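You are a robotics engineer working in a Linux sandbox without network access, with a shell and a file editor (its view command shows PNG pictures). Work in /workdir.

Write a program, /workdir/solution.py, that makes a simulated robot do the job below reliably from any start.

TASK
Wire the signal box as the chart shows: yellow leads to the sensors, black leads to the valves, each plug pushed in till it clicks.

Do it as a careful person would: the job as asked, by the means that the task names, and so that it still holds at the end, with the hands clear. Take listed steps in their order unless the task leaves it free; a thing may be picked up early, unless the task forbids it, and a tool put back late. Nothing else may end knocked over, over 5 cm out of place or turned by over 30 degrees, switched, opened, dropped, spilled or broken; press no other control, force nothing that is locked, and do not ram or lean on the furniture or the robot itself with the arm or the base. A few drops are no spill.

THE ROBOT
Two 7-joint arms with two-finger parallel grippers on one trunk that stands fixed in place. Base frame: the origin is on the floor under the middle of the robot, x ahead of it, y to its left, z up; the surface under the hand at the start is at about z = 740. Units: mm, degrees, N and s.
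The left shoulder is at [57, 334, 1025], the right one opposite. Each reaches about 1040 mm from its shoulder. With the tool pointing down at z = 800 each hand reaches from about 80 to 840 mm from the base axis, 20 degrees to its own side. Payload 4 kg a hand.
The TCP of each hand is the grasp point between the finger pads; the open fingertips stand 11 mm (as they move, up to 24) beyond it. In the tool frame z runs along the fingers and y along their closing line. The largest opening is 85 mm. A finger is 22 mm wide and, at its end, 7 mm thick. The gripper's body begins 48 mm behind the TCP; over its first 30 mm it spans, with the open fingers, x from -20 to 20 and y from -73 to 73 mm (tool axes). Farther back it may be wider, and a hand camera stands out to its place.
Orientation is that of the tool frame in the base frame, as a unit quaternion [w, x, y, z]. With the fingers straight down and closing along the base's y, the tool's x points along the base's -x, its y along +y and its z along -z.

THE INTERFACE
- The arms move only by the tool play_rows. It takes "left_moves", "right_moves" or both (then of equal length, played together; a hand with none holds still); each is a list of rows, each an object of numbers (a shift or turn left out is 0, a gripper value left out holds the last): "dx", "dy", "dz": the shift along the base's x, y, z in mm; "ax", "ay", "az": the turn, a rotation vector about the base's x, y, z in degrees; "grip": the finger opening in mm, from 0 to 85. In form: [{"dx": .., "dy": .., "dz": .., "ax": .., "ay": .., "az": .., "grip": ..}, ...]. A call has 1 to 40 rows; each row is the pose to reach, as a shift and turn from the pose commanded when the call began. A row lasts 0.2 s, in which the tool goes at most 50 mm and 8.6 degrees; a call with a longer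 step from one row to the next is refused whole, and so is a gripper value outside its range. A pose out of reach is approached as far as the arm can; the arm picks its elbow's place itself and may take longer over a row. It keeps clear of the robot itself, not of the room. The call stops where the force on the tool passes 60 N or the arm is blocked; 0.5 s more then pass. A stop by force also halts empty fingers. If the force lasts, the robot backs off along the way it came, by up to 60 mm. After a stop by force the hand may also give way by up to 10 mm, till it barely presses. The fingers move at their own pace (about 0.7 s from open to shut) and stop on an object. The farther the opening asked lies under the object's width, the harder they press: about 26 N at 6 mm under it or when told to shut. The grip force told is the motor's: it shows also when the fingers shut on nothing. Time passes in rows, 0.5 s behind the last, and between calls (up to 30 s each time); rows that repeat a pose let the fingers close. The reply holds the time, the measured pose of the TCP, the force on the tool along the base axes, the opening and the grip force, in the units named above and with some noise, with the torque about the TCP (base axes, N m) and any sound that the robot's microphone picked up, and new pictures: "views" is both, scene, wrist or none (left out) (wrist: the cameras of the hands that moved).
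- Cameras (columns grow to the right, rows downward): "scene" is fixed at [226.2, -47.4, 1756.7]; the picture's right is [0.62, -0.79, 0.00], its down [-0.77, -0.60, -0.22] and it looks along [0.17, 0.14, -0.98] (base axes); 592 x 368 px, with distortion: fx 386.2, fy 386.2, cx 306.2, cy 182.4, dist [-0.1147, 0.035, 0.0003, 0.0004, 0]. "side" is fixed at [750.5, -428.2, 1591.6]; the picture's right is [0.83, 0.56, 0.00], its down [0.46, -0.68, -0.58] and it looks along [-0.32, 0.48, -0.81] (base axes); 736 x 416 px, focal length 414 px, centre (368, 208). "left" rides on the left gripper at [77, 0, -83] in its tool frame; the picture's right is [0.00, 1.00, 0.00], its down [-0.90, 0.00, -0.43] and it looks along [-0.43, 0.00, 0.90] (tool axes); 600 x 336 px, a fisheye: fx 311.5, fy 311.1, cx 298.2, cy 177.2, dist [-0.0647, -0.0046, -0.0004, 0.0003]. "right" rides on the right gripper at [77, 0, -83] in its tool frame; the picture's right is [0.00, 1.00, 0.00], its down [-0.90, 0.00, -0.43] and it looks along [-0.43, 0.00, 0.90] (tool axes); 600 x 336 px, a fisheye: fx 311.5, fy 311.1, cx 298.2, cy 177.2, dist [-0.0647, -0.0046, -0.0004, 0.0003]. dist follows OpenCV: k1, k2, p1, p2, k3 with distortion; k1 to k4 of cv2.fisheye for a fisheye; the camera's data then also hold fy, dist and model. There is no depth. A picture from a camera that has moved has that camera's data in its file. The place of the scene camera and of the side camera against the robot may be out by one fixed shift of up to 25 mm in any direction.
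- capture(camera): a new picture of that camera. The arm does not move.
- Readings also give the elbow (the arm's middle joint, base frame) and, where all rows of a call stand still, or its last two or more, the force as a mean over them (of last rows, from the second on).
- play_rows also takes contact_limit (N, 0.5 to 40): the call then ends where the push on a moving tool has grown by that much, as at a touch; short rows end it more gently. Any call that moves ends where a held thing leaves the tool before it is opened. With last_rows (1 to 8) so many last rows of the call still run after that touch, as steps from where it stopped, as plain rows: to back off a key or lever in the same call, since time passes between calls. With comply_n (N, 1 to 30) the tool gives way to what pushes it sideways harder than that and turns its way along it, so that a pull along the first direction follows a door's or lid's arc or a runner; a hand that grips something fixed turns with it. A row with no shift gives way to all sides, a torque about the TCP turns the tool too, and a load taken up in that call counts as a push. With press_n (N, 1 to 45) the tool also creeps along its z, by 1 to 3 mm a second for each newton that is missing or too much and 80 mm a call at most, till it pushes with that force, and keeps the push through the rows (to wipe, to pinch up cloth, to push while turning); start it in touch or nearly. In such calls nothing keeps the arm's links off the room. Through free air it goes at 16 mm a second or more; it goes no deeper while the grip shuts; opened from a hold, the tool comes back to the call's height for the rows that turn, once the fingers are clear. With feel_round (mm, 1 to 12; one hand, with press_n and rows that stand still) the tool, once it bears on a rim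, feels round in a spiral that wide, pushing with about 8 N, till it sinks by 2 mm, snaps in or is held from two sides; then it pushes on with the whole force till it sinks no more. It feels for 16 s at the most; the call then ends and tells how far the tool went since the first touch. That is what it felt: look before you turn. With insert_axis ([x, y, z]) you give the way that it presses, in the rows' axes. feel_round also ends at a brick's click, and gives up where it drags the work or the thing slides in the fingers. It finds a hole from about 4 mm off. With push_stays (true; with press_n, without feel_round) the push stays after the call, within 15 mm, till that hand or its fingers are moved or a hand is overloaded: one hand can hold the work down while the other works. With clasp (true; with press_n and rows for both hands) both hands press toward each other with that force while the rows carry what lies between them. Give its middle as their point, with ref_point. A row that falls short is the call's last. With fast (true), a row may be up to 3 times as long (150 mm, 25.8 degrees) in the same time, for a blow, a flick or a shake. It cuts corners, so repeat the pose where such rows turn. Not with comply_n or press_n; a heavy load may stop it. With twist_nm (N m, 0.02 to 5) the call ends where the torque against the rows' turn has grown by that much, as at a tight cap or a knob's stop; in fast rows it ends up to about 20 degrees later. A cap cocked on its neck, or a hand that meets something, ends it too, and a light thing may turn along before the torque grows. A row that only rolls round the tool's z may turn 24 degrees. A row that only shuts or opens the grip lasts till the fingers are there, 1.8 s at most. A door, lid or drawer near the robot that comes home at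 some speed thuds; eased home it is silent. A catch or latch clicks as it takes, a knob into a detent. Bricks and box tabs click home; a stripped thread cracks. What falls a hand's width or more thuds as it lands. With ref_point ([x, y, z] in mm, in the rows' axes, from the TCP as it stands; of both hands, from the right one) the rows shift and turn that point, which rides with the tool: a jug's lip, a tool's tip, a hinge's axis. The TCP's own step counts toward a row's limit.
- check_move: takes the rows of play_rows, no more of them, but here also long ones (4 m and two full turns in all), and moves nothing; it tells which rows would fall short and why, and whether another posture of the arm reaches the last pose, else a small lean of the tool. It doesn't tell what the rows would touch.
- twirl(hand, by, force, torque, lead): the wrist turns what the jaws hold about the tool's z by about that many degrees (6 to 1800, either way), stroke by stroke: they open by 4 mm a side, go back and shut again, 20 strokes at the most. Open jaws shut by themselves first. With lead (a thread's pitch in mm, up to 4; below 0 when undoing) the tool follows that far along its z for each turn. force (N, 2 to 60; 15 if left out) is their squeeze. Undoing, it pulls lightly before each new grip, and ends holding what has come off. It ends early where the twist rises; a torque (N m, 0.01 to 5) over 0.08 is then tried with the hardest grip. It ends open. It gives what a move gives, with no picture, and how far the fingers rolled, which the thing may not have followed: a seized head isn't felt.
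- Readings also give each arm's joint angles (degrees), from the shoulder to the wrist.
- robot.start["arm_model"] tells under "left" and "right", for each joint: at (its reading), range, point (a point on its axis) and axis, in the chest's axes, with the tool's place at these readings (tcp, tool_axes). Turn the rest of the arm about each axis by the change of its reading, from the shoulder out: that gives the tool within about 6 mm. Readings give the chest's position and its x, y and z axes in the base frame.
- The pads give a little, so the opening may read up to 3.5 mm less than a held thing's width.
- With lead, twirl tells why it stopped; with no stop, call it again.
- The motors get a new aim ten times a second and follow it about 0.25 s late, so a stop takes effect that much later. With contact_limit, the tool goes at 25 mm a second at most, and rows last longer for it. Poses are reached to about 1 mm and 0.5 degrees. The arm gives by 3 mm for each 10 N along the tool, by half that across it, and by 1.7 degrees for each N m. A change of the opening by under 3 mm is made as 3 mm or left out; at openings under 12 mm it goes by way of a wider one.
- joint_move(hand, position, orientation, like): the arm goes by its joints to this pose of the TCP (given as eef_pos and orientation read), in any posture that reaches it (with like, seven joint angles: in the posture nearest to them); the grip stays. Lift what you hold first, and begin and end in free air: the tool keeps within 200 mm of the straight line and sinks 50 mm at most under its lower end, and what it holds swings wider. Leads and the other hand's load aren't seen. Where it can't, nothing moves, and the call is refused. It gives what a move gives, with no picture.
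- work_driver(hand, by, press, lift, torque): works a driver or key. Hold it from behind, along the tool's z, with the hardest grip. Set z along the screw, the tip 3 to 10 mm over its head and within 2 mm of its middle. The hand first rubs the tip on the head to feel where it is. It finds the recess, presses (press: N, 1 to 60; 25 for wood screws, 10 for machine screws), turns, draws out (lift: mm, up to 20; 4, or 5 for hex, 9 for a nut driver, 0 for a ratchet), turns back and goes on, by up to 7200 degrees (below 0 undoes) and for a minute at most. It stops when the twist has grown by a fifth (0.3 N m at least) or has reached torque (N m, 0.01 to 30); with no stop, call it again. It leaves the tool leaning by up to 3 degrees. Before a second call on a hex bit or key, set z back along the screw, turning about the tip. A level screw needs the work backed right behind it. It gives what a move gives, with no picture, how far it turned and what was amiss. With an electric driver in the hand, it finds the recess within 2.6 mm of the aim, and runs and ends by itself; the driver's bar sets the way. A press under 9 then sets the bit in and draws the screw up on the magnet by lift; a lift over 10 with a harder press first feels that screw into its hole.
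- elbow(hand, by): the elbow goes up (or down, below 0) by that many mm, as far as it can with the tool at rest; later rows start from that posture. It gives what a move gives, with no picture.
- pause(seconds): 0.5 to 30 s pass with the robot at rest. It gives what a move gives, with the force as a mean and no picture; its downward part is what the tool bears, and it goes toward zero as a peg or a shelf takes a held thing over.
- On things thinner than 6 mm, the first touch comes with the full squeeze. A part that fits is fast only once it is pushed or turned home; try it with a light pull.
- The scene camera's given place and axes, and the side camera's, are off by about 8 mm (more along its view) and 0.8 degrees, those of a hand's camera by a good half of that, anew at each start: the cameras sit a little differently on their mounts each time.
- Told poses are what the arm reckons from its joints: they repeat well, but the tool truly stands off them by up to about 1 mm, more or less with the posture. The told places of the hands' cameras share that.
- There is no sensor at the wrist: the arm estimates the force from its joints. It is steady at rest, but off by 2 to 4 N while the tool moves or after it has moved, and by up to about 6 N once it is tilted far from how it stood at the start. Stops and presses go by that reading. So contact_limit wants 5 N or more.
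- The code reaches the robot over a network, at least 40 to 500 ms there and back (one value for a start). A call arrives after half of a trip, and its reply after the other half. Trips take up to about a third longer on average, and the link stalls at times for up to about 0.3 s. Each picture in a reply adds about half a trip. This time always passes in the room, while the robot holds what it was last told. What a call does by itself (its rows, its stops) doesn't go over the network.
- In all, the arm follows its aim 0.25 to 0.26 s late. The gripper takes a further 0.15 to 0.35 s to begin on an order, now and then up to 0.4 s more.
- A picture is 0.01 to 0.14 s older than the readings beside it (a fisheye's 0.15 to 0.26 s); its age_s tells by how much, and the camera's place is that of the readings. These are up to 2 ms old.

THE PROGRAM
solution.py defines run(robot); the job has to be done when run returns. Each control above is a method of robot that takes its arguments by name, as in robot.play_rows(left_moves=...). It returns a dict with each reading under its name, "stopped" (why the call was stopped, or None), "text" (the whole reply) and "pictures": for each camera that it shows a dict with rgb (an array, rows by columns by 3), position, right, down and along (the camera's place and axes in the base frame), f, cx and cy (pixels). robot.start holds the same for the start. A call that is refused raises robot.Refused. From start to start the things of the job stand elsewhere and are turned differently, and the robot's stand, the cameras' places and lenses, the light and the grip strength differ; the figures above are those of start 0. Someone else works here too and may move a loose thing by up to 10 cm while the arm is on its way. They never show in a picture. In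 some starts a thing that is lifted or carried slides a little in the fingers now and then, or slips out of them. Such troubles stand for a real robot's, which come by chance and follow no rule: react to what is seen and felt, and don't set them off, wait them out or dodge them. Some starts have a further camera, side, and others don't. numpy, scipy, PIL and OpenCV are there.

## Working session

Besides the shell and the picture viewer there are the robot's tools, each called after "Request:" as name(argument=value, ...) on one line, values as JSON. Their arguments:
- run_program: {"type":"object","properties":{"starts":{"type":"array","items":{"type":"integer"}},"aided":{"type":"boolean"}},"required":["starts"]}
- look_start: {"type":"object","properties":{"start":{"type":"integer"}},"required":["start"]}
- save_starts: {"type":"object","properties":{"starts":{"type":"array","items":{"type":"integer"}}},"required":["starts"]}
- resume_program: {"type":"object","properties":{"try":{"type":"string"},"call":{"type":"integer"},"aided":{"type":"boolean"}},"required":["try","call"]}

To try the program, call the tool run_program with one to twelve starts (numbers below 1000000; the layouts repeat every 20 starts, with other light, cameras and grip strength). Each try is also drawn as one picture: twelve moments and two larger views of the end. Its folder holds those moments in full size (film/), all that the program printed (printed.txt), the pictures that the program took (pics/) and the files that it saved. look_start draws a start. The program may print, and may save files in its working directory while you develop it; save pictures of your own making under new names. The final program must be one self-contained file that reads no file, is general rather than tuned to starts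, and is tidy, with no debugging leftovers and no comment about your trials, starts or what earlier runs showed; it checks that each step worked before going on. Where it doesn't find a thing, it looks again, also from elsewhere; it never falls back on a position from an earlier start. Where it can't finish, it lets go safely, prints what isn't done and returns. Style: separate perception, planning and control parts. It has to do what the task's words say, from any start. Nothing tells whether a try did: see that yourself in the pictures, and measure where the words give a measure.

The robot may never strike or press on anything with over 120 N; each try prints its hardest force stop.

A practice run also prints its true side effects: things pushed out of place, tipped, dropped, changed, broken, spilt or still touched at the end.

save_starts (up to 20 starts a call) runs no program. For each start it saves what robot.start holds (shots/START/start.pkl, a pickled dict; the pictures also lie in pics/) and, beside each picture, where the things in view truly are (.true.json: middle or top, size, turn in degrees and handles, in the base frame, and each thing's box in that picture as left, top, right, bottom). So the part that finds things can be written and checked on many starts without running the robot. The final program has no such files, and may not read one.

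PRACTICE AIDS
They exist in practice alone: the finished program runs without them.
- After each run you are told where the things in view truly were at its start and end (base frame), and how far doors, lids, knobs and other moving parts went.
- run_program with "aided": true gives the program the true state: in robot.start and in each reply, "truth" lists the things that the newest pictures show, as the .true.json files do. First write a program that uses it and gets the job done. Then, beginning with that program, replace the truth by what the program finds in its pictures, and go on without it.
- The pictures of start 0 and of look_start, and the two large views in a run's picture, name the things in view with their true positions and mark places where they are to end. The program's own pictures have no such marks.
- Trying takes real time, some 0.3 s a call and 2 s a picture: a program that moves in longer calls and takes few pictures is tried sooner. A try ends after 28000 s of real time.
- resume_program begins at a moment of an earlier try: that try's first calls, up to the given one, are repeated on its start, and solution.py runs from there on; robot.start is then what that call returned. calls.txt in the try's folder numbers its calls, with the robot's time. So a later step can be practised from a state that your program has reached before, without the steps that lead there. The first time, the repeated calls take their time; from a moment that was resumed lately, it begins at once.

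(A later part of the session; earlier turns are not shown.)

```bash
cd /workdir && cat src/e_plan.py
```

```text
# =============================================================================
# Planning
# =============================================================================
# Options are weighed by costs: about 1 is a slight risk, and HOPELESS is as bad as having to pull a plug free.

HOPELESS = 8.0
WRIST_BEHIND_TCP = 310.0
PLUG_OPENINGS = {21.0: 0.0, 17.0: 0.7}                          # with their costs
PLUG_GRIPS = {-1.0: 0.0, -4.5: 0.4, 2.0: 0.6, -8.0: 1.2}        # places along the barrel, with their costs
CABLE_OPENINGS = {13.0: 0.0, 9.0: 0.7}
COMB_OPENING = 26.0
SIDESTEP_HEIGHT = 16.0
PULL_HEIGHT = 13.0


class Reach:
    """What one arm can do near the rail."""

    def __init__(self, start, hand):
        chest = np.array(start["chest position"]), np.array(start["chest axes"])
        shoulder, elbow, wrist = chest[0] + np.array(start["arm_model"][hand]["point"])[1::2] @ chest[1]
        self.shoulder = shoulder
        self.length = np.linalg.norm(elbow - shoulder) + np.linalg.norm(wrist - elbow)
        self.side = 1 if hand == "left" else -1

    def spare(self, pose):
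        """How much farther the arm could stretch."""
        return self.length - np.linalg.norm(pose.tcp - WRIST_BEHIND_TCP * pose.tool[:, 2] - self.shoulder)

    def nearest_yaw(self, yaw):
        """The heading nearest to that one which the wrist can turn to."""
        return self.side * np.clip(self.side * wrap(yaw), -52, 120)

    def eased(self, pose):
        """A pose for looking at the bench, leaned toward the shoulder as far as it takes to reach it."""
        pivot = np.r_[pose.tcp[:2], BENCH_Z]
        turn = Rotation.from_rotvec(unit(np.cross(UP, self.shoulder - pivot)), degrees=True).as_matrix()
        eased = pose
        for _ in range(30):
            if self.spare(eased) < 40:
                eased = Pose(pivot + turn @ (eased.tcp - pivot), turn @ eased.tool)
        lowest = [leaned.place(np.vstack(finger_hulls(WIDE_OPEN)))[:, 2].min() for leaned in (pose, eased)]
        return eased.shifted(UP * (lowest[0] - lowest[1]))

    def strain(self, rail, pose, opening):
        """The cost of a pose: 0 for an easy one, infinite out of reach or too near the rail."""
        spare, yaw = self.spare(pose), bearing(np.cross(pose.tool[:, 1], UP))
        if spare < 25 or abs(self.nearest_yaw(yaw) - yaw) > 0.1:
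            return np.inf
        corners = rail.local(pose.place(np.vstack(finger_hulls(opening))))
        room = np.maximum(-corners[:, 0], corners[:, 2] - RAIL_TOP).min()
        return np.inf if room < 1.5 else (max(100 - spare, 0) / 45) ** 2 + (max(5 - room, 0) / 2) ** 2


@dataclass
class Grasp:
    """How to take a thing: the fingers, that far open, come down through the poses of the way and shut at the pose.

    If the way ends elsewhere, they open there and comb along the thing, which pushes its neighbours aside.
    """
    cost: float
    hold: Hold = None
    pose: Pose = None
    opening: float = None
    way: tuple = ()


def bench_hold(radius, pitch, along=0.0):
    """The hold on a round thing that lies on the bench, in which the fingertips just miss the bench."""
    lean = np.radians(pitch)
    tips = 0.15 * radius + FINGER_HALF_WIDTH * abs(np.sin(lean))
    return Hold(np.array([along, 0.0, fingertip(2 * radius) + (tips - radius) / np.cos(lean)]), pitch)


def choose_roll(reach, rail, hold, socket):
    """The easiest roll of the hand about a held plug for pushing it into a socket: (cost, roll)."""
    home = rail.seated(socket)
    return min((reach.strain(rail, hold.pose(home, roll), max(PLUG_OPENINGS)) + (roll / 14) ** 2, roll)
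               for roll in range(-24, 25, 6))


def effort(reach, rail, plug, socket):
    """Roughly what it costs that arm to take a plug and push it in, were nothing in the way."""
    costs = [np.inf]
    for pitch in (0, 6, 12, 18):
        holds = {along: bench_hold(BARREL_RADIUS, pitch, along) for along in (-1.0, -8.0)}
        cost = min(reach.strain(rail, hold.pose(plug), min(PLUG_OPENINGS)) + PLUG_GRIPS[along]
                   for along, hold in holds.items()) + (pitch / 8) ** 2
        if cost < min(costs):
            costs.append(cost + choose_roll(reach, rail, holds[-1.0], socket)[0])
    return min(costs)


def hindrance(clutter, pose, opening, hanging=True):
    """The cost of what gets under or between open fingers that sink to a pose."""
    x, y = np.mgrid[-12:12.1:1.5, -opening / 2 + 0.75:opening / 2:1.5].reshape(2, -1)
    depths = []
    for points in (finger_undersides(opening), np.c_[x, y, np.full(len(x), fingertip(opening))]):
        points = pose.place(points)
        depths.append(clutter.heights(points, hanging) - (points[:, 2] - clutter.bench.rail.bench))
    depths = np.hstack(depths)
    return 3 * min((depths > 0.5).sum() / 25, 1) + (depths > 7).sum() / 2


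def choose_descent(reach, rail, clutter, pose, openings, limit):
    """The best way down to a pose for less than a limit: (cost, opening, poses).

    With a sidestep the fingers sink beside it, and nudge hanging cables away as they move over.
    """
    best = (limit, None, None)
    for opening, tightness in openings.items():
        if reach.strain(rail, pose, opening) + tightness + hindrance(clutter, pose, opening, hanging=False) > best[0]:
            continue
        for sidestep in (0, -8, 8, -15, 15, -23, 23):
            over = pose.shifted(SIDESTEP_HEIGHT * UP)
            way = (over.shifted(sidestep * pose.tool[:, 1]), over, pose)
            cost = tightness + max(reach.strain(rail, part, opening) for part in way[::2])
            if sidestep:
                cost += 2 + abs(sidestep) / 12 + hindrance(clutter, pose, opening, hanging=False)
            if cost < best[0]:
                cost += hindrance(clutter, way[0] if sidestep else pose, opening)
                best = min(best, (cost, opening, way), key=lambda option: option[0])
    return best


def choose_grasp(reach, rail, clutter, plug, cable, doubts, socket):
    """The best way for an arm to take a plug so that it can push it into a socket; the cost is that of the clutter."""
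    astride = [(cable[at], 8 * doubts[max(at - 11, 4):at + 12].mean()) for at in range(10, 60, 7)]
    landings = [(None, 0.0)]
    for point, doubt in astride + [(plug.point(ahead), 0.0) for ahead in range(31, 70, 7)]:
        run = (point - plug.centre) @ plug.axes[:, 0]
        swept = clutter.cover(plug, sorted((run, -12 * np.sign(run))), 7, hanging=False)
        landings.append((point, 2.5 + abs(run) / 40 + min(swept, 2) + doubt))
    total, best = np.inf, Grasp(np.inf)
    for (landing, combing), pitch in itertools.product(landings, sorted(range(-4, 21, 2), key=abs)):
        for along, oddness in PLUG_GRIPS.items() if landing is None else [(-1.0, abs(pitch) / 6)]:
            hold = bench_hold(BARREL_RADIUS, pitch, along)
            pose = down = hold.pose(plug)
            ease, openings = choose_roll(reach, rail, hold, socket)[0] + (pitch / 8) ** 2, PLUG_OPENINGS
            if landing is not None:
                down, openings = pose.shifted((landing - plug.point(along)) * [1, 1, 0]), CABLE_OPENINGS
                ease += reach.strain(rail, pose, COMB_OPENING)
            known = ease + combing + oddness
            cost, opening, way = choose_descent(reach, rail, clutter, down, openings, total - known)
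            if way:
                total = known + cost
                best = Grasp(total - ease - reach.strain(rail, down, opening), hold, pose, opening, way)
    return best


def way_out(rail, grasp):
    """Shifts that draw a gripped plug back from under what the fingers have pushed aside, but not toward the rail."""
    back, ahead = unit(grasp.pose.tool[:, 0] * [1, 1, 0]), rail.axes[:, 0]
    landing, over = (pose.tcp - grasp.pose.tcp for pose in (grasp.way[-1], grasp.way[0]))
    low = (10 + max(landing @ back, 0)) * back + 2 * UP
    return [shift - ahead * max(shift @ ahead, 0) for shift in (low, low + over - landing)]


def regrasp(reach, rail, socket, gap):
    """The best way for an arm to take a plug that stands out of a socket by a gap."""
    plug, opening = Plug(rail.seated(socket).point(-gap), rail.yaw), max(PLUG_OPENINGS)
    holds = [bench_hold(BARREL_RADIUS, pitch, -1.0) for pitch in (0, 6, 12, 18)]
    costs = [reach.strain(rail, hold.pose(plug), opening) + (hold.pitch / 8) ** 2 for hold in holds]
    hold = holds[np.argmin(costs)]
    pose = hold.pose(plug)
    return Grasp(min(costs), hold, pose, opening, (pose.shifted(SIDESTEP_HEIGHT * UP), pose))


def awkwardness(reaches, rail, clutter, places, socket):
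    """Of some (cost, plug, anything), the one that costs least with the plug to be taken from there."""
    def crowded(plug):
        ahead, left, _ = rail.local(plug.centre)
        return ((max(-190 - ahead, abs(left) - 350, 0) / 18) ** 2
                + 0.4 * HOPELESS * min(2 * clutter.cover(plug, (-18, 18), 24), 1)
                + HOPELESS * min(2 * clutter.cover(plug, (-24, 16), 20, hanging=False), 1))

    places = sorted(((cost + crowded(plug), plug, rest) for cost, plug, rest in places), key=lambda place: place[0])
    places = [(cost + min(3 * HOPELESS, *(effort(reach, rail, plug, socket) for reach in reaches)), plug, rest)
              for cost, plug, rest in places[:60]]
    return min(places, key=lambda place: place[0], default=(np.inf, None, None))


def choose_rest(reach, reaches, rail, clutter, plug, hold, socket):
    """A free place near where it was taken, for laying a held plug down."""
    places = []
    for ahead, left in itertools.product(range(-45, 61, 15), range(-60, 61, 15)):
        rest = Plug(np.r_[plug.point(ahead, left)[:2], rail.bench + BARREL_RADIUS + 1], plug.yaw)
        places.append((np.hypot(ahead, left) / 40 + reach.strain(rail, hold.pose(rest), max(PLUG_OPENINGS)), rest, None))
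    return awkwardness(reaches, rail, clutter, places, socket)[1]


def crowding(plug, balls, blur):
    """The cost to be expected from taking a plug beside a thing whose place is known to within blur."""
    ahead, left, up = ((balls[:, :3] - plug.centre) @ plug.axes).T
    top = up + BARREL_RADIUS + balls[:, 3]
    aside = np.interp(top, (5, 13, 25, 42, 48), (14, 16, 22, 25, 40)) + balls[:, 3] - abs(left)
    along = np.interp(top, (42, 48), (9, 18)) + 0.5 * balls[:, 3] - abs(ahead + 2)
    harm = np.where(balls[:, 3] > 3, HOPELESS, 0.6 * HOPELESS)
    return (harm * special.ndtr(aside / blur) * special.ndtr(along / blur)).max()


def laid_lead(rail, wire):
    """Roughly how the lead of a finished wire comes to lie."""
    first, second = SOCKETS[list(wire.sockets)]
    part = np.linspace(-1, 1, 83)
    out = 1 - abs(part)
    depth = COLLAR_END - BOOT_END + out * np.sqrt(CABLE_LENGTH ** 2 - 1.3 * (first - second) ** 2) / 2
    left = (first + second) / 2 + (second - first) / 2 * np.sign(part) * (1 - out ** 2)
    return Lead(wire.colour, tuple(map(rail.seated, wire.sockets)), rail.point(-depth, left, CABLE_RADIUS - SOCKET_HEIGHT))


def left_behind(rail, plug, partner, socket):
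    """Where the partner comes to lie when a lead's first plug is put in, and the cost of the doubt about that.

    If the plug moves well away from it, the springy cable only turns it outward; else it rolls off.
    """
    (ahead, left, _), (own_ahead, own_left, up) = rail.local(plug.centre), rail.local(partner.centre)
    outward = np.sign(own_left - left)
    spacing = (own_left - SOCKETS[socket]) * outward
    wider = max(spacing - 60, 0)
    own_ahead = min(own_ahead + 8 + 0.32 * (-COLLAR_END - ahead) * np.exp(-wider / 100), -PIN_END)
    own_left += outward * (30 * np.exp(-wider / 50) - max(spacing - 320, 0))
    yaw = outward * min(0.17 * wider + 0.35 * (-COLLAR_END - own_ahead), 85)
    doubt = min((max(135 - spacing, 0) / 35) ** 2 + (max(spacing - 250, 0) / 45) ** 2, HOPELESS)
    return Plug(rail.point(own_ahead, own_left, up), rail.yaw + yaw), doubt


@dataclass
class Step:
    """One plug of a lead, and the socket that it goes into."""
    lead: Lead
    plug: Plug
    socket: int


def ways_to_wire(rail, lead, wires, seated):
    """Each way to go on with a lead: its wire, its cost of its own, and its plugs to take, each with its socket."""
    loose = sorted((plug for plug in lead.plugs if plug.socket is None), key=lambda plug: -rail.local(plug.centre)[1])
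    for wire in wires:
        empty = [socket for socket in wire.sockets if socket not in seated]
        if wire.colour != lead.colour or len(empty) != len(loose) or not set(lead.sockets) <= set(wire.sockets):
            continue
        for first, (plug, socket) in enumerate(zip(loose, empty)):
            moves, cost = [(plug, socket)], crowding(plug, lead.balls(but=plug), 3)
            if len(loose) == 2:
                partner, doubt = left_behind(rail, plug, loose[1 - first], socket)
                moves.append((partner, empty[1 - first]))
                cost += doubt
            yield wire, cost, moves


def choose_step(reaches, rail, wires, leads, seated, setbacks):
    """The first step of the order of work in which the fingers meet the fewest other plugs and cables.

    leads are the unfinished ones, and setbacks counts the failures at each socket. None if nothing can be done.
    """
    things = {lead: lead.balls() for lead in leads} | {wire: laid_lead(rail, wire).balls() for wire in wires}
    options = []
    for lead in leads:
        for wire, cost, moves in ways_to_wire(rail, lead, wires, seated):
            cost += sum(0.5 * min(HOPELESS * 1.5, *(effort(reach, rail, *move) for reach in reaches)) for move in moves)
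            nuisance = {thing: sum(crowding(plug, balls, 3 + 7 * later + 5 * (thing in wires))
                                   for later, (plug, _) in enumerate(moves))
                        for thing, balls in things.items() if thing is not lead}
            options.append((wire, cost + 3 * setbacks[moves[0][1]], nuisance, Step(lead, *moves[0])))

    @lru_cache(None)
    def cheapest(waiting, finished):
        best = (np.inf if waiting else 0.0, None)
        for wire, cost, nuisance, step in options:
            if step.lead in waiting and wire not in finished:
                others = waiting - {step.lead}
                total = (cost + sum(nuisance[thing] for thing in others | finished)
                         + 2 * sum(len(other.sockets) for other in others)
                         + 0.9 * cheapest(others, finished | {wire})[0])
                best = min(best, (total, step), key=lambda option: option[0])
        return best

    total, step = cheapest(frozenset(leads), frozenset(wire for wire in wires if seated >= set(wire.sockets)))
    log("plan", total)
    return step


def cable_grips(reach, rail, clutter, cable, doubts):
    """For each stretch of a plug's cable that can be gripped, the best way to: (that piece of it, grasp)."""
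    for stations in np.arange(14, 158, 3).reshape(-1, 6):
        best = None, Grasp(2 * HOPELESS)
        for turn, pitch, station in itertools.product((0, -20, 20, 180), (0, 5, 10), stations):
            piece = Plug(np.r_[cable[station, :2], rail.bench + CABLE_RADIUS],
                         wrap(bearing(cable[station - 8] - cable[station + 8]) + turn))
            hold = bench_hold(CABLE_RADIUS, pitch)
            pose = hold.pose(piece)
            known = station / 60 + pitch / 5 + 2 * (turn != 0) + 18 * doubts[station - 10:station + 11].mean()
            if known < best[1].cost:
                known += 2 * hindrance(clutter, pose, min(CABLE_OPENINGS), hanging=False)
                cost, opening, way = choose_descent(reach, rail, clutter, pose, CABLE_OPENINGS, best[1].cost - known)
                if way:
                    best = piece, Grasp(known + cost, hold, pose, opening, way)
        if best[0]:
            yield best


def choose_pull(reach, reaches, rail, clutter, grips, plug, socket):
    """How to pull on a plug's cable so that the plug trails to a free and handy place.

    Gives the cost, and the grasp with the pose to pull to.
    """
    options = []
    for (piece, grasp), turn, distance in itertools.product(grips, range(-75, 76, 15), (30, 50, 75, 110)):
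        heading, length = bearing(plug.centre - piece.centre), np.linalg.norm(plug.centre - piece.centre)
        swing = turn - 2 * np.degrees(np.arctan(np.tan(np.radians(turn / 2)) * np.exp(-distance / length)))
        way = Plug(piece.centre, heading + turn)
        end = grasp.hold.pose(Plug(way.point(-distance), reach.nearest_yaw(piece.yaw + swing)))
        trailed = Plug(way.point(-distance) + frame(heading + swing) @ [length, 0, BARREL_RADIUS - CABLE_RADIUS],
                       heading + swing)
        cost = (grasp.cost + distance / 70 + (turn / 50) ** 2 + reach.strain(rail, end, grasp.opening)
                + 1.5 * HOPELESS * min(clutter.cover(way, (-distance - 14, -10), 13), 1.5))
        options.append((cost, trailed, (grasp, end)))
    return awkwardness(reaches, rail, clutter, options, socket)[::2]
```

```bash
cd /workdir && cat src/f_ctrl.py src/z_dev.py
```

```text
# =============================================================================
# Control
# =============================================================================

class Trouble(Exception):
    """A step did not work out."""


class Blocked(Trouble):
    """The fingers cannot get a proper hold of a plug where it lies."""


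class Arms:
    """Moves the hands from pose to pose, and keeps the robot's last reading and what it has heard."""

    def __init__(self, robot):
        self.robot, self.reading, self.heard = robot, robot.start, ""

    def call(self, control, **arguments):
        try:
            self.reading = getattr(self.robot, control)(**arguments)
        except self.robot.Refused as refusal:
            raise Trouble(f"the robot refuses a move: {refusal}") from refusal
        self.heard += str(self.reading.get("heard") or "")

    def play(self, paths, grip=None, step=40.0, rest=2, **options):
        """Takes each hand through its poses, then rests for some rows; tells whether nothing stopped it."""
        tracks = {hand: hand.track(poses, step) for hand, poses in paths.items()}
        length = max(map(len, tracks.values())) + rest
        for first in range(0, length, 40):
            last = min(first + 40, length)
            parts = {hand: [track[min(index, len(track) - 1)] for index in range(first, last)]
                     for hand, track in tracks.items()}
            moves = {f"{hand.name}_moves": [hand.row(pose, grip) for pose in part] for hand, part in parts.items()}
            self.call("play_rows", **moves, **(options if last == length else {**options, "views": "none"}))
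            for hand, part in parts.items():
                hand.aim = hand.pose if self.reading["stopped"] else part[-1]
            if self.reading["stopped"]:
                return False
        return True

    def look(self, goals):
        """Opens these hands, takes them to their poses and gives their views."""
        paths = {hand: hand.over(hand.reach.eased(goal), BENCH_Z + 105) for hand, goal in goals.items()}
        if not self.play(paths, WIDE_OPEN, views="wrist"):
            raise Trouble(f"a hand is stopped on its way: {self.reading['stopped']}")
        for hand in goals:
            hand.aim = hand.pose
        return [hand.view() for hand in goals]


class Hand:
    """One arm with its gripper and its camera, and what it does with plugs and cables."""
    STIFFNESS = 2.0         # N for each mm that the hand is held back in a level push
    POSTURE = [-70, 35, -90, 85, 35, 90, 160]       # joint angles, with the elbow out

    def __init__(self, arms, name):
        self.arms, self.name = arms, name
        self.reach = Reach(arms.reading, name)
        self.aim, self.rail = self.pose, None
        picture = arms.reading["pictures"][name]
        axes = np.array([picture[key] for key in ("right", "down", "along")])
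        self.mount = np.r_[0.0, 0.0, 0.0, axes @ (picture["position"] - self.aim.tcp)]

    def read(self, key):
        return np.array(self.arms.reading[f"{self.name}_{key}"], float)

    @property
    def pose(self):
        return Pose(self.read("eef_pos"), Rotation.from_quat(np.roll(self.read("orientation"), -1)).as_matrix())

    @property
    def opening(self):
        return float(self.read("width"))

    def view(self):
        return View(self.arms.reading["pictures"][self.name], self.pose, self.opening, self.mount, self.rail)

    def track(self, poses, step):
        """The poses of the rows that lead through these poses."""
        track = [self.aim]
        for goal in poses:
            start = track[-1]
            turn = Rotation.from_matrix(goal.tool @ start.tool.T).as_rotvec(degrees=True)
            count = int(max(np.linalg.norm(goal.tcp - start.tcp) / step, np.linalg.norm(turn) / 7)) + 1
            track += [Pose(start.tcp + (goal.tcp - start.tcp) * part,
                           Rotation.from_rotvec(turn * part, degrees=True).as_matrix() @ start.tool)
                      for part in np.arange(1, count + 1) / count]
        return track[1:]

    def row(self, pose, grip):
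        turn = Rotation.from_matrix(pose.tool @ self.aim.tool.T).as_rotvec(degrees=True)
        row = dict(zip(("dx", "dy", "dz", "ax", "ay", "az"), map(float, [*(pose.tcp - self.aim.tcp), *turn])))
        return row if grip is None else {**row, "grip": float(grip)}

    def over(self, goal, height):
        """A path to a pose that crosses at no less than that height."""
        return [pose.shifted(UP * (height - pose.tcp[2])) for pose in (self.aim, goal) if pose.tcp[2] < height] + [goal]

    def play(self, *poses, **options):
        return self.arms.play({self: poses}, **options)

    def go(self, *poses, **options):
        """Like play, through free air: makes sure that the hand arrives."""
        for path in (poses, poses[-1:]):
            if not self.play(*path, **options):
                raise Trouble(f"the {self.name} hand is stopped on its way: {self.arms.reading['stopped']}")
            self.aim = self.pose
            if np.linalg.norm(self.aim.tcp - poses[-1].tcp) < 3:
                return
        raise Trouble(f"the {self.name} hand does not get where it is sent")

    def park(self):
        goal = Pose(np.array([420.0, 480.0 * self.reach.side, 1080.0]), tool_frame())
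        if np.linalg.norm(self.aim.tcp - goal.tcp) > 5:
            self.play(*self.over(goal, BENCH_Z + 105))
            self.aim = self.pose

    def straighten(self):
        """Brings an arm whose shoulder or wrist is wound the other way round into its usual posture."""
        if min(self.read("joint angles")[[1, 6]]) < -10:
            log("STRAIGHTEN", self.name, self.read("joint angles"))
            self.park()
            self.arms.call("joint_move", hand=self.name, position=self.read("eef_pos").tolist(),
                           orientation=self.read("orientation").tolist(), like=self.POSTURE)
            log(self.read("joint angles"))
            self.aim = self.pose

    def viewpoint(self, ahead, left, up, yaw=0.0, pitch=0.0, roll=0.0):
        """A pose given in the rail's axes for the left hand; the right hand's is its mirror image."""
        side = self.reach.side
        return Pose(self.rail.point(ahead, side * left, up), tool_frame(self.rail.yaw + side * yaw, pitch, side * roll))

    def look_at(self, thing, places):
        """Close views of a thing on the bench, from these places in its own axes."""
        yaw, foot, views = self.reach.nearest_yaw(thing.yaw), np.r_[thing.centre[:2], self.rail.bench], []
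        for ahead, left, pitch in places:
            views += self.arms.look({self: Pose(foot + frame(yaw) @ [ahead, left, 110], tool_frame(yaw, pitch))})
        return views

    def grip(self, grasp, widths, leeway):
        """Brings the fingers down to within leeway and shuts them; what they hold must lie between these widths."""
        self.go(grasp.way[0].shifted(70 * UP), grip=grasp.opening, rest=5 if grasp.opening > 12 else 9)
        self.play(grasp.way[0].shifted(38 * UP), step=16, rest=0)
        self.play(*grasp.way, step=3, contact_limit=8)
        log("down", self.pose.tcp - grasp.way[-1].tcp, self.read("wrist_force"), self.opening)
        if (self.pose.tcp - grasp.way[-1].tcp)[2] > leeway:
            self.let_go(grasp.opening)
            raise Blocked("something is under the fingers")
        if grasp.way[-1] is not grasp.pose:
            self.play(self.aim, grip=COMB_OPENING, rest=4)
            self.play(grasp.pose, step=3, contact_limit=8)
            log("combed", self.pose.tcp - grasp.pose.tcp, self.read("wrist_force"))
        self.play(self.aim, grip=0, rest=6)
        log("width", self.opening, self.read("grip_force"))
        if not widths[0] < self.opening < widths[1]:
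            self.let_go(max(grasp.opening, self.opening + 8))
            raise Blocked("the fingers do not shut on the right thing")

    def let_go(self, opening):
        """Opens the fingers that far, and draws them up clear of everything, wider still lest a cable jams in them."""
        self.play(self.aim, grip=opening, rest=5)
        self.play(self.aim.shifted(16 * UP), step=8, rest=0)
        self.play(self.aim.shifted(UP * (self.rail.bench + 125 - self.aim.tcp[2])), grip=opening + 12, step=10)
        self.aim = self.pose

    def take(self, grasp):
        """Grips a plug by its barrel and draws it out by the way the fingers came; gives the hold that came of it."""
        self.grip(grasp, (12.2, 13.5), leeway=3.4)
        centre = (grasp.pose.place(grasp.hold.centre) - self.pose.tcp) @ self.pose.tool
        self.play(*(self.aim.shifted(shift) for shift in way_out(self.rail, grasp)), step=8, rest=0)
        return Hold(centre * [1, 0, 1], grasp.hold.pitch)

    def carry(self, goal):
        """Takes a held plug over the seated ones to a pose."""
        height = self.rail.origin[2] + fingertip(2 * BARREL_RADIUS) + 17
        self.go(*(pose.shifted(UP * (height - pose.tcp[2])) for pose in (self.aim, goal)), goal, step=18)

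    def push_in(self, home):
        """Pushes a held plug that stands before its socket to its home pose; tells whether it clicked."""
        ahead, since = self.rail.axes[:, 0], len(self.arms.heard)

        def clicked():
            return self.arms.heard.rfind("snap", since) > self.arms.heard.rfind("pop", since)

        def move(over, up):
            if not self.play(home.shifted(over * ahead + up * UP), step=2.5) or self.opening < 11:
                raise Trouble("the plug has left the fingers")
            return -self.read("mean force") @ ahead

        for entry in (0, 2.5, -2.5, 5, -5):
            idle = move(-13, entry)
            over, force, wiggles = -3.0, 19.0, [1.3, -1.3, 2.6, -2.6, 3.9, -3.9]
            push = move(over, entry) - idle
            while not clicked() and over < 18:
                if push < force - 3:
                    over += min((force - push) / self.STIFFNESS, 7)
                elif wiggles and (home.tcp - self.pose.tcp) @ ahead < 6.5:      # the pin jams in the hole
                    entry, force = wiggles.pop(0), force + 0.6
                else:
                    break
                push = move(over, entry) - idle
            log("push", entry, "over", over, "short", (home.tcp - self.pose.tcp) @ ahead, "force", push, self.arms.heard[since:])
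            if clicked():
                self.play(self.aim.shifted(ahead * ((self.pose.tcp - self.aim.tcp) @ ahead)), step=2.5, rest=1)
                return True
            move(-20, entry)
        return False

    def plug_in(self, hold, socket, rest):
        """Pushes the plug that was just taken into a socket; if it will not click, lays it where rest() says."""
        home = hold.pose(self.rail.seated(socket), choose_roll(self.reach, self.rail, hold, socket)[1])
        try:
            self.carry(home.shifted(-22 * self.rail.axes[:, 0]))
            if not self.push_in(home):
                self.carry(hold.pose(rest()))
                raise Trouble("the plug does not click")
        finally:
            self.let_go(22)

    def pull(self, grasp, end):
        """Grips a piece of cable, lifts it a little and pulls it to another place."""
        self.grip(grasp, (1.5, 5.8), leeway=2.5)
        try:
            self.go(self.aim.shifted(PULL_HEIGHT * UP), end.shifted(PULL_HEIGHT * UP), end.shifted(3 * UP), step=7)
        finally:
            self.let_go(17)


class Job:
    """Wires the box, one plug at a time."""
    MOST_STEPS = 45
    MOST_SETBACKS = 7       # at one socket

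    # Where the hands look from: ahead, left, up, yaw, pitch, roll, as Hand.viewpoint takes them.
    SOCKET_VIEWS = ((-70, 250, 58, 0, 25, 0), (-50, 250, 38, 0, 12, -20), (-50, 150, 33, 25, 8, 0),
                    (-60, 150, 88, 0, 45, 0), (-70, 60, 58, -25, 25, 0), (-50, 60, 38, 0, 15, -20),
                    (-35, 120, 18, 0, 15, 0))
    LABEL_VIEWS = ((-25, 60, 100, 0, 20, 0), (-25, 255, 100, 0, 20, 0))
    CHART_VIEWS = ((-20, 0, 258, 0, 47, 0), (-40, 30, 230, 0, 55, 0), (-60, -20, 270, 0, 42, 0))
    # Views of a thing on the bench, and of what lies behind it: ahead, left, pitch.
    CLOSE_VIEWS, REAR_VIEWS = ((0, 55, 8), (25, 0, -8), (0, -55, 8)), ((-25, 0, -25),)
    # Rows of views along the rail: ahead, up, pitch.
    NEAR_ROW, FAR_ROW, SOCKET_ROW = (-117, 158, -15), (-237, 158, -15), (-15, 70, 5)

    def __init__(self, robot):
        self.arms = Arms(robot)
        self.hands = [Hand(self.arms, name) for name in HANDS]
        self.reaches = [hand.reach for hand in self.hands]
        self.wires, self.leads, self.setbacks, self.pops_seen_to = [], [], Counter(), 0
        self.served, self.seated = set(), set()     # sockets that a plug was brought to, and that it clicked into

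    @property
    def rail(self):
        return self.hands[0].rail

    def alone(self, hand):
        """Gets the other hand out of that one's way."""
        self.hands[hand is self.hands[0]].park()
        return hand

    def find_rail(self):
        views = [hand.view() for hand in self.hands]
        for ahead, out in ((430, 200), (520, 280), (400, 140), (None, None)):
            rail, match = locate_rail(views)
            log("rail", match)
            if match > 0.45:
                return rail
            if ahead:
                views = self.arms.look({hand: Pose(np.array([ahead, out * hand.reach.side, 1080.0]), tool_frame())
                                        for hand in self.hands})
        raise Trouble("the sockets are not found")

    def calibrate(self, hand):
        """Fits the hand's camera and its idea of the rail to the sockets; gives its views of their labels."""
        for back in (0, 12, -8):
            views = [self.arms.look({hand: hand.viewpoint(ahead - back, *rest)})[0]
                     for ahead, *rest in self.SOCKET_VIEWS + self.LABEL_VIEWS]
            rail, mount, agreeing = calibrate(views, hand.rail, hand.mount)
            log(hand.name, agreeing, rail.origin, rail.yaw)
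            if agreeing >= 30:
                hand.rail, hand.mount = rail, mount
                return views[len(self.SOCKET_VIEWS):]
        raise Trouble(f"the {hand.name} camera does not make out the sockets")

    def prepare(self):
        """Finds the rail, calibrates both cameras on it and reads the chart."""
        rail, labels, readings = self.find_rail(), [], []
        for hand in self.hands:
            hand.straighten()
            hand.rail = rail
            labels += self.calibrate(self.alone(hand))
            rail = hand.rail
        for place, hand in itertools.product(self.CHART_VIEWS, self.hands[::-1]):
            readings.append(read_chart(self.arms.look({self.alone(hand): hand.viewpoint(*place)})[0], labels))
            self.wires, margin = max(readings, key=lambda reading: reading[1])
            log([wire.sockets for wire in self.wires], margin)
            if margin > 0.15:
                break
        if not self.wires:
            raise Trouble("the chart cannot be read")

    def look_along(self, ahead, up, pitch):
        """Four views in a row before the rail."""
        return [view for outs in ((290, 95), (95, 290))
                for view in self.arms.look({hand: hand.viewpoint(ahead, out, up, pitch=pitch)
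                                            for hand, out in zip(self.hands, outs)})]

    def survey(self):
        """Finds the unfinished leads, looking from more places while one is missing or in doubt."""
        views, found, unsure = [], {}, list(COLOURS)
        for row, most_doubt in ((self.NEAR_ROW, 12), (self.FAR_ROW, 18), (self.SOCKET_ROW, 18)):
            views += self.look_along(*row)
            for colour in unsure[:]:
                taken = [self.seated & set(wire.sockets) for wire in self.wires if wire.colour == colour]
                anchors, loose = [self.rail.seated(*sockets) for sockets in taken if len(sockets) == 1], taken.count(set())
                earlier = [lead for lead in self.leads if lead.colour == colour]
                found[colour] = find_leads(BenchMap(views, self.seated), colour, anchors, loose, earlier)
                if sum(lead.doubt < most_doubt for lead in found[colour]) == len(anchors) + loose:
                    unsure.remove(colour)
            if not unsure:
                break
        self.leads = sum(found.values(), [])
        log("survey", len(views), unsure, [round(float(lead.doubt), 1) for lead in self.leads])
        note("survey", views=views, leads=self.leads, seated=self.seated)

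    def inspect(self):
        """Looks which sockets hold their plugs; gives the gaps of those that are not home."""
        self.pops_seen_to = self.arms.heard.count("pop")
        views = self.look_along(*self.SOCKET_ROW)
        note("inspect", views=views, seated=self.seated)
        gaps = {socket: seating(views, wire.colour, socket)
                for wire in self.wires for socket in self.served & set(wire.sockets)}
        log("gaps", gaps)
        self.served = {socket for socket, gap in gaps.items() if gap is not None}
        self.seated = {socket for socket in self.seated & self.served if gaps[socket] < 2.5}
        return {socket: gaps[socket] for socket in self.served - self.seated}

    def handier(self, point, cost):
        """The hand for which something at a point costs less, the other one being parked; and that cost."""
        costs = {hand: min(cost(hand), 5 * HOPELESS) for hand in self.hands}
        hand = min(costs, key=lambda hand: costs[hand] - hand.reach.side * point[1] / 500)
        return self.alone(hand), costs[hand]

    def pull_free(self, step):
        """Pulls a plug by its cable to where it can be taken."""
        colour, cable = step.lead.colour, step.lead.cable_from(step.plug)
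        piece = Plug(cable[15], bearing(cable[6] - cable[20]))
        hand, _ = self.handier(piece.centre, lambda hand: hand.reach.strain(
            hand.rail, bench_hold(CABLE_RADIUS, 5).pose(piece), max(CABLE_OPENINGS)))
        views = hand.look_at(piece, self.CLOSE_VIEWS)
        plug = find_again(BenchMap(views, self.seated, step.plug.centre, 80), colour, step.plug) or step.plug
        bench = BenchMap(views + hand.look_at(piece, self.REAR_VIEWS), self.seated, piece.centre, 190)
        cable, doubts = follow_cable(bench, colour, cable, plug)
        clutter = Clutter(bench, plug, cable)
        grips = list(cable_grips(hand.reach, hand.rail, clutter, cable, doubts))
        cost, pull = choose_pull(hand.reach, self.reaches, hand.rail, clutter, grips, plug, step.socket)
        note("tug", views=bench.views, colour=colour, plug=plug, seated=self.seated,
             lead=step.lead.cable_from(step.plug), socket=step.socket, hand=hand.name)
        if cost > HOPELESS * (1.5 + self.setbacks[step.socket]):
            raise Trouble("the cable cannot be pulled anywhere")
        log("TUG", hand.name, cost, pull[0].cost, hand.rail.local(pull[0].pose.tcp)[:2], "to", hand.rail.local(pull[1].tcp)[:2])
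        hand.pull(*pull)

    def put_in(self, step):
        """Takes the plug of a step with the handier hand, and pushes it in."""
        colour, setbacks = step.lead.colour, self.setbacks[step.socket]
        hand, cost = self.handier(step.plug.centre, lambda hand: effort(hand.reach, hand.rail, step.plug, step.socket))
        log("STEP", colour, self.rail.local(step.plug.centre)[:2], step.plug.yaw, "to", step.socket, hand.name, cost)
        if cost > 2 * HOPELESS:
            raise Blocked("no hand can bring the plug to its socket from there")
        bench = BenchMap(hand.look_at(step.plug, self.CLOSE_VIEWS), self.seated, step.plug.centre, 110)
        plug = find_again(bench, colour, step.plug)
        note("close", views=bench.views, colour=colour, guess=step.plug, seen=plug, seated=self.seated,
             lead=step.lead.cable_from(step.plug), socket=step.socket, hand=hand.name)
        if plug is None:
            raise (Blocked if setbacks else Trouble)("the plug is not where it was seen")
        cable, doubts = follow_cable(bench, colour, step.lead.cable_from(step.plug), plug)
        clutter = Clutter(bench, plug, cable)
        grasp = choose_grasp(hand.reach, hand.rail, clutter, plug, cable, doubts, step.socket)
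        if grasp.hold: log("grasp", grasp.cost, grasp.opening, grasp.hold.centre[0], grasp.hold.pitch, "from", ((grasp.way[0].tcp - grasp.pose.tcp) @ plug.axes)[:2], "score", plug.score, plug.centre[2] - hand.rail.bench)
        if grasp.cost > HOPELESS * (1 + setbacks / 4):
            raise Blocked("there is no room for the fingers")
        hold = hand.take(grasp)
        self.served.add(step.socket)
        hand.plug_in(hold, step.socket,
                     lambda: choose_rest(hand.reach, self.reaches, hand.rail, clutter, plug, hold, step.socket))
        self.seated.add(step.socket)
        log("SEATED", step.socket)

    def push_home(self, socket, gap):
        """Takes a plug that stands out of its socket, and pushes it in anew."""
        hand, _ = self.handier(self.rail.socket(socket), lambda hand: regrasp(hand.reach, hand.rail, socket, gap).cost)
        log("AGAIN", socket, gap, hand.name)
        rest = Plug(hand.rail.seated(socket).point(-40, 0, BARREL_RADIUS + 6 - SOCKET_HEIGHT), hand.rail.yaw)
        hand.plug_in(hand.take(regrasp(hand.reach, hand.rail, socket, gap)), socket, lambda: rest)
        self.seated.add(socket)

    def work_on(self, step):
        try:
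            self.put_in(step)
        except Blocked as why:
            log("BLOCKED", why)
            self.setbacks[step.socket] += 1
            self.pull_free(step)

    def attempt(self, socket, action, *arguments):
        """Does something for a socket, and counts it as a setback there if it goes wrong."""
        if self.setbacks[socket] > self.MOST_SETBACKS:
            raise Trouble(f"the plug for socket {socket + 1} cannot be put in")
        try:
            action(*arguments)
        except Trouble as why:
            log("TROUBLE", why)
            self.setbacks[socket] += 1

    def wire_up(self):
        for _ in range(self.MOST_STEPS):
            for hand in self.hands:
                hand.straighten()
            popped = self.arms.heard.count("pop") > self.pops_seen_to
            if popped or self.served > self.seated or len(self.seated) == len(SOCKETS):
                gaps = self.inspect()
                if len(self.seated) == len(SOCKETS):
                    return
                for socket, gap in gaps.items():
                    self.attempt(socket, self.push_home, socket, gap)
                if gaps:
                    continue
            self.survey()
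            step = choose_step(self.reaches, self.rail, self.wires, self.leads, self.seated, self.setbacks)
            if step is None:
                raise Trouble("the other leads are not found")
            self.attempt(step.socket, self.work_on, step)
        raise Trouble("too many steps have gone wrong")

    def do(self):
        try:
            self.prepare()
            self.wire_up()
        except Trouble as trouble:
            print(f"Giving up: {trouble}.")
        for hand in self.hands:
            hand.park()
        empty = sorted(set(range(len(SOCKETS))) - self.seated)
        if empty:
            print("Not done: no plug is home in these sockets, counted from the left:", [index + 1 for index in empty])
        else:
            print("All leads are wired as the chart shows.")


def run(robot):
    Job(robot).do()


# ---- development only ----
import pickle, traceback, os
_LOG = []; _CALLS = []; _NOTES = []
def _fmt(x):
    if isinstance(x, np.ndarray): return "[" + " ".join("%.1f" % v for v in x.ravel()) + "]"
    if isinstance(x, (float, np.floating)): return "%.2f" % x
    return str(x)
def log(*a): _LOG.append("%3d " % len(_CALLS) + " ".join(map(_fmt, a))); open("log.txt", "a").write(_LOG[-1] + "\n")
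def _plain(x):
    if isinstance(x, View):
        return dict(kind="View", png=cv2.imencode(".png", x.rgb.astype(np.uint8))[1], focal=x.focal, middle=x.middle, lens=x.lens, told_axes=x.told_axes,
                    pose=_plain(x.pose), opening=x.opening, axes=x.axes, position=x.position, rail=_plain(x.rail))
    if hasattr(x, "__dataclass_fields__"): return dict(kind=type(x).__name__, **{k: _plain(getattr(x, k)) for k in x.__dataclass_fields__})
    if isinstance(x, dict): return {k: _plain(v) for k, v in x.items()}
    if isinstance(x, (list, tuple)): return type(x)(_plain(v) for v in x)
    return x
def note(tag, **k):
    with open("notes.pkl", "ab") as f: pickle.dump(dict(tag=tag, call=len(_CALLS), truths=[c.get("truth") for c in _CALLS[-4:]], **_plain(k)), f)
class _Rec:
    def __init__(s, r): s.r = r; s.start = r.start; s.Refused = r.Refused
    def __getattr__(s, n):
        def f(**k):
            out = getattr(s.r, n)(**k)
            _CALLS.append({a: b for a, b in out.items() if a not in ("pictures", "arm_model")}); _CALLS[-1]["args"] = k
            if out.get("stopped"): log("stopped", out["stopped"])
            if out.get("heard") and str(out["heard"]) != "snap": log("HEARD", out["heard"])
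            return out
        return f
_run = run
def run(robot):
    try: _run(_Rec(robot))
    except Exception: log(traceback.format_exc()); print(traceback.format_exc()[-600:])
    pickle.dump(_CALLS, open("calls.pkl", "wb"))
    print("time", _CALLS[-1].get("time"), "snaps", sum("SEATED" in l for l in _LOG), "blocked", sum("BLOCKED" in l for l in _LOG), "pops", sum("HEARD" in l for l in _LOG), "troubles", sum("TROUBLE" in l for l in _LOG))
```

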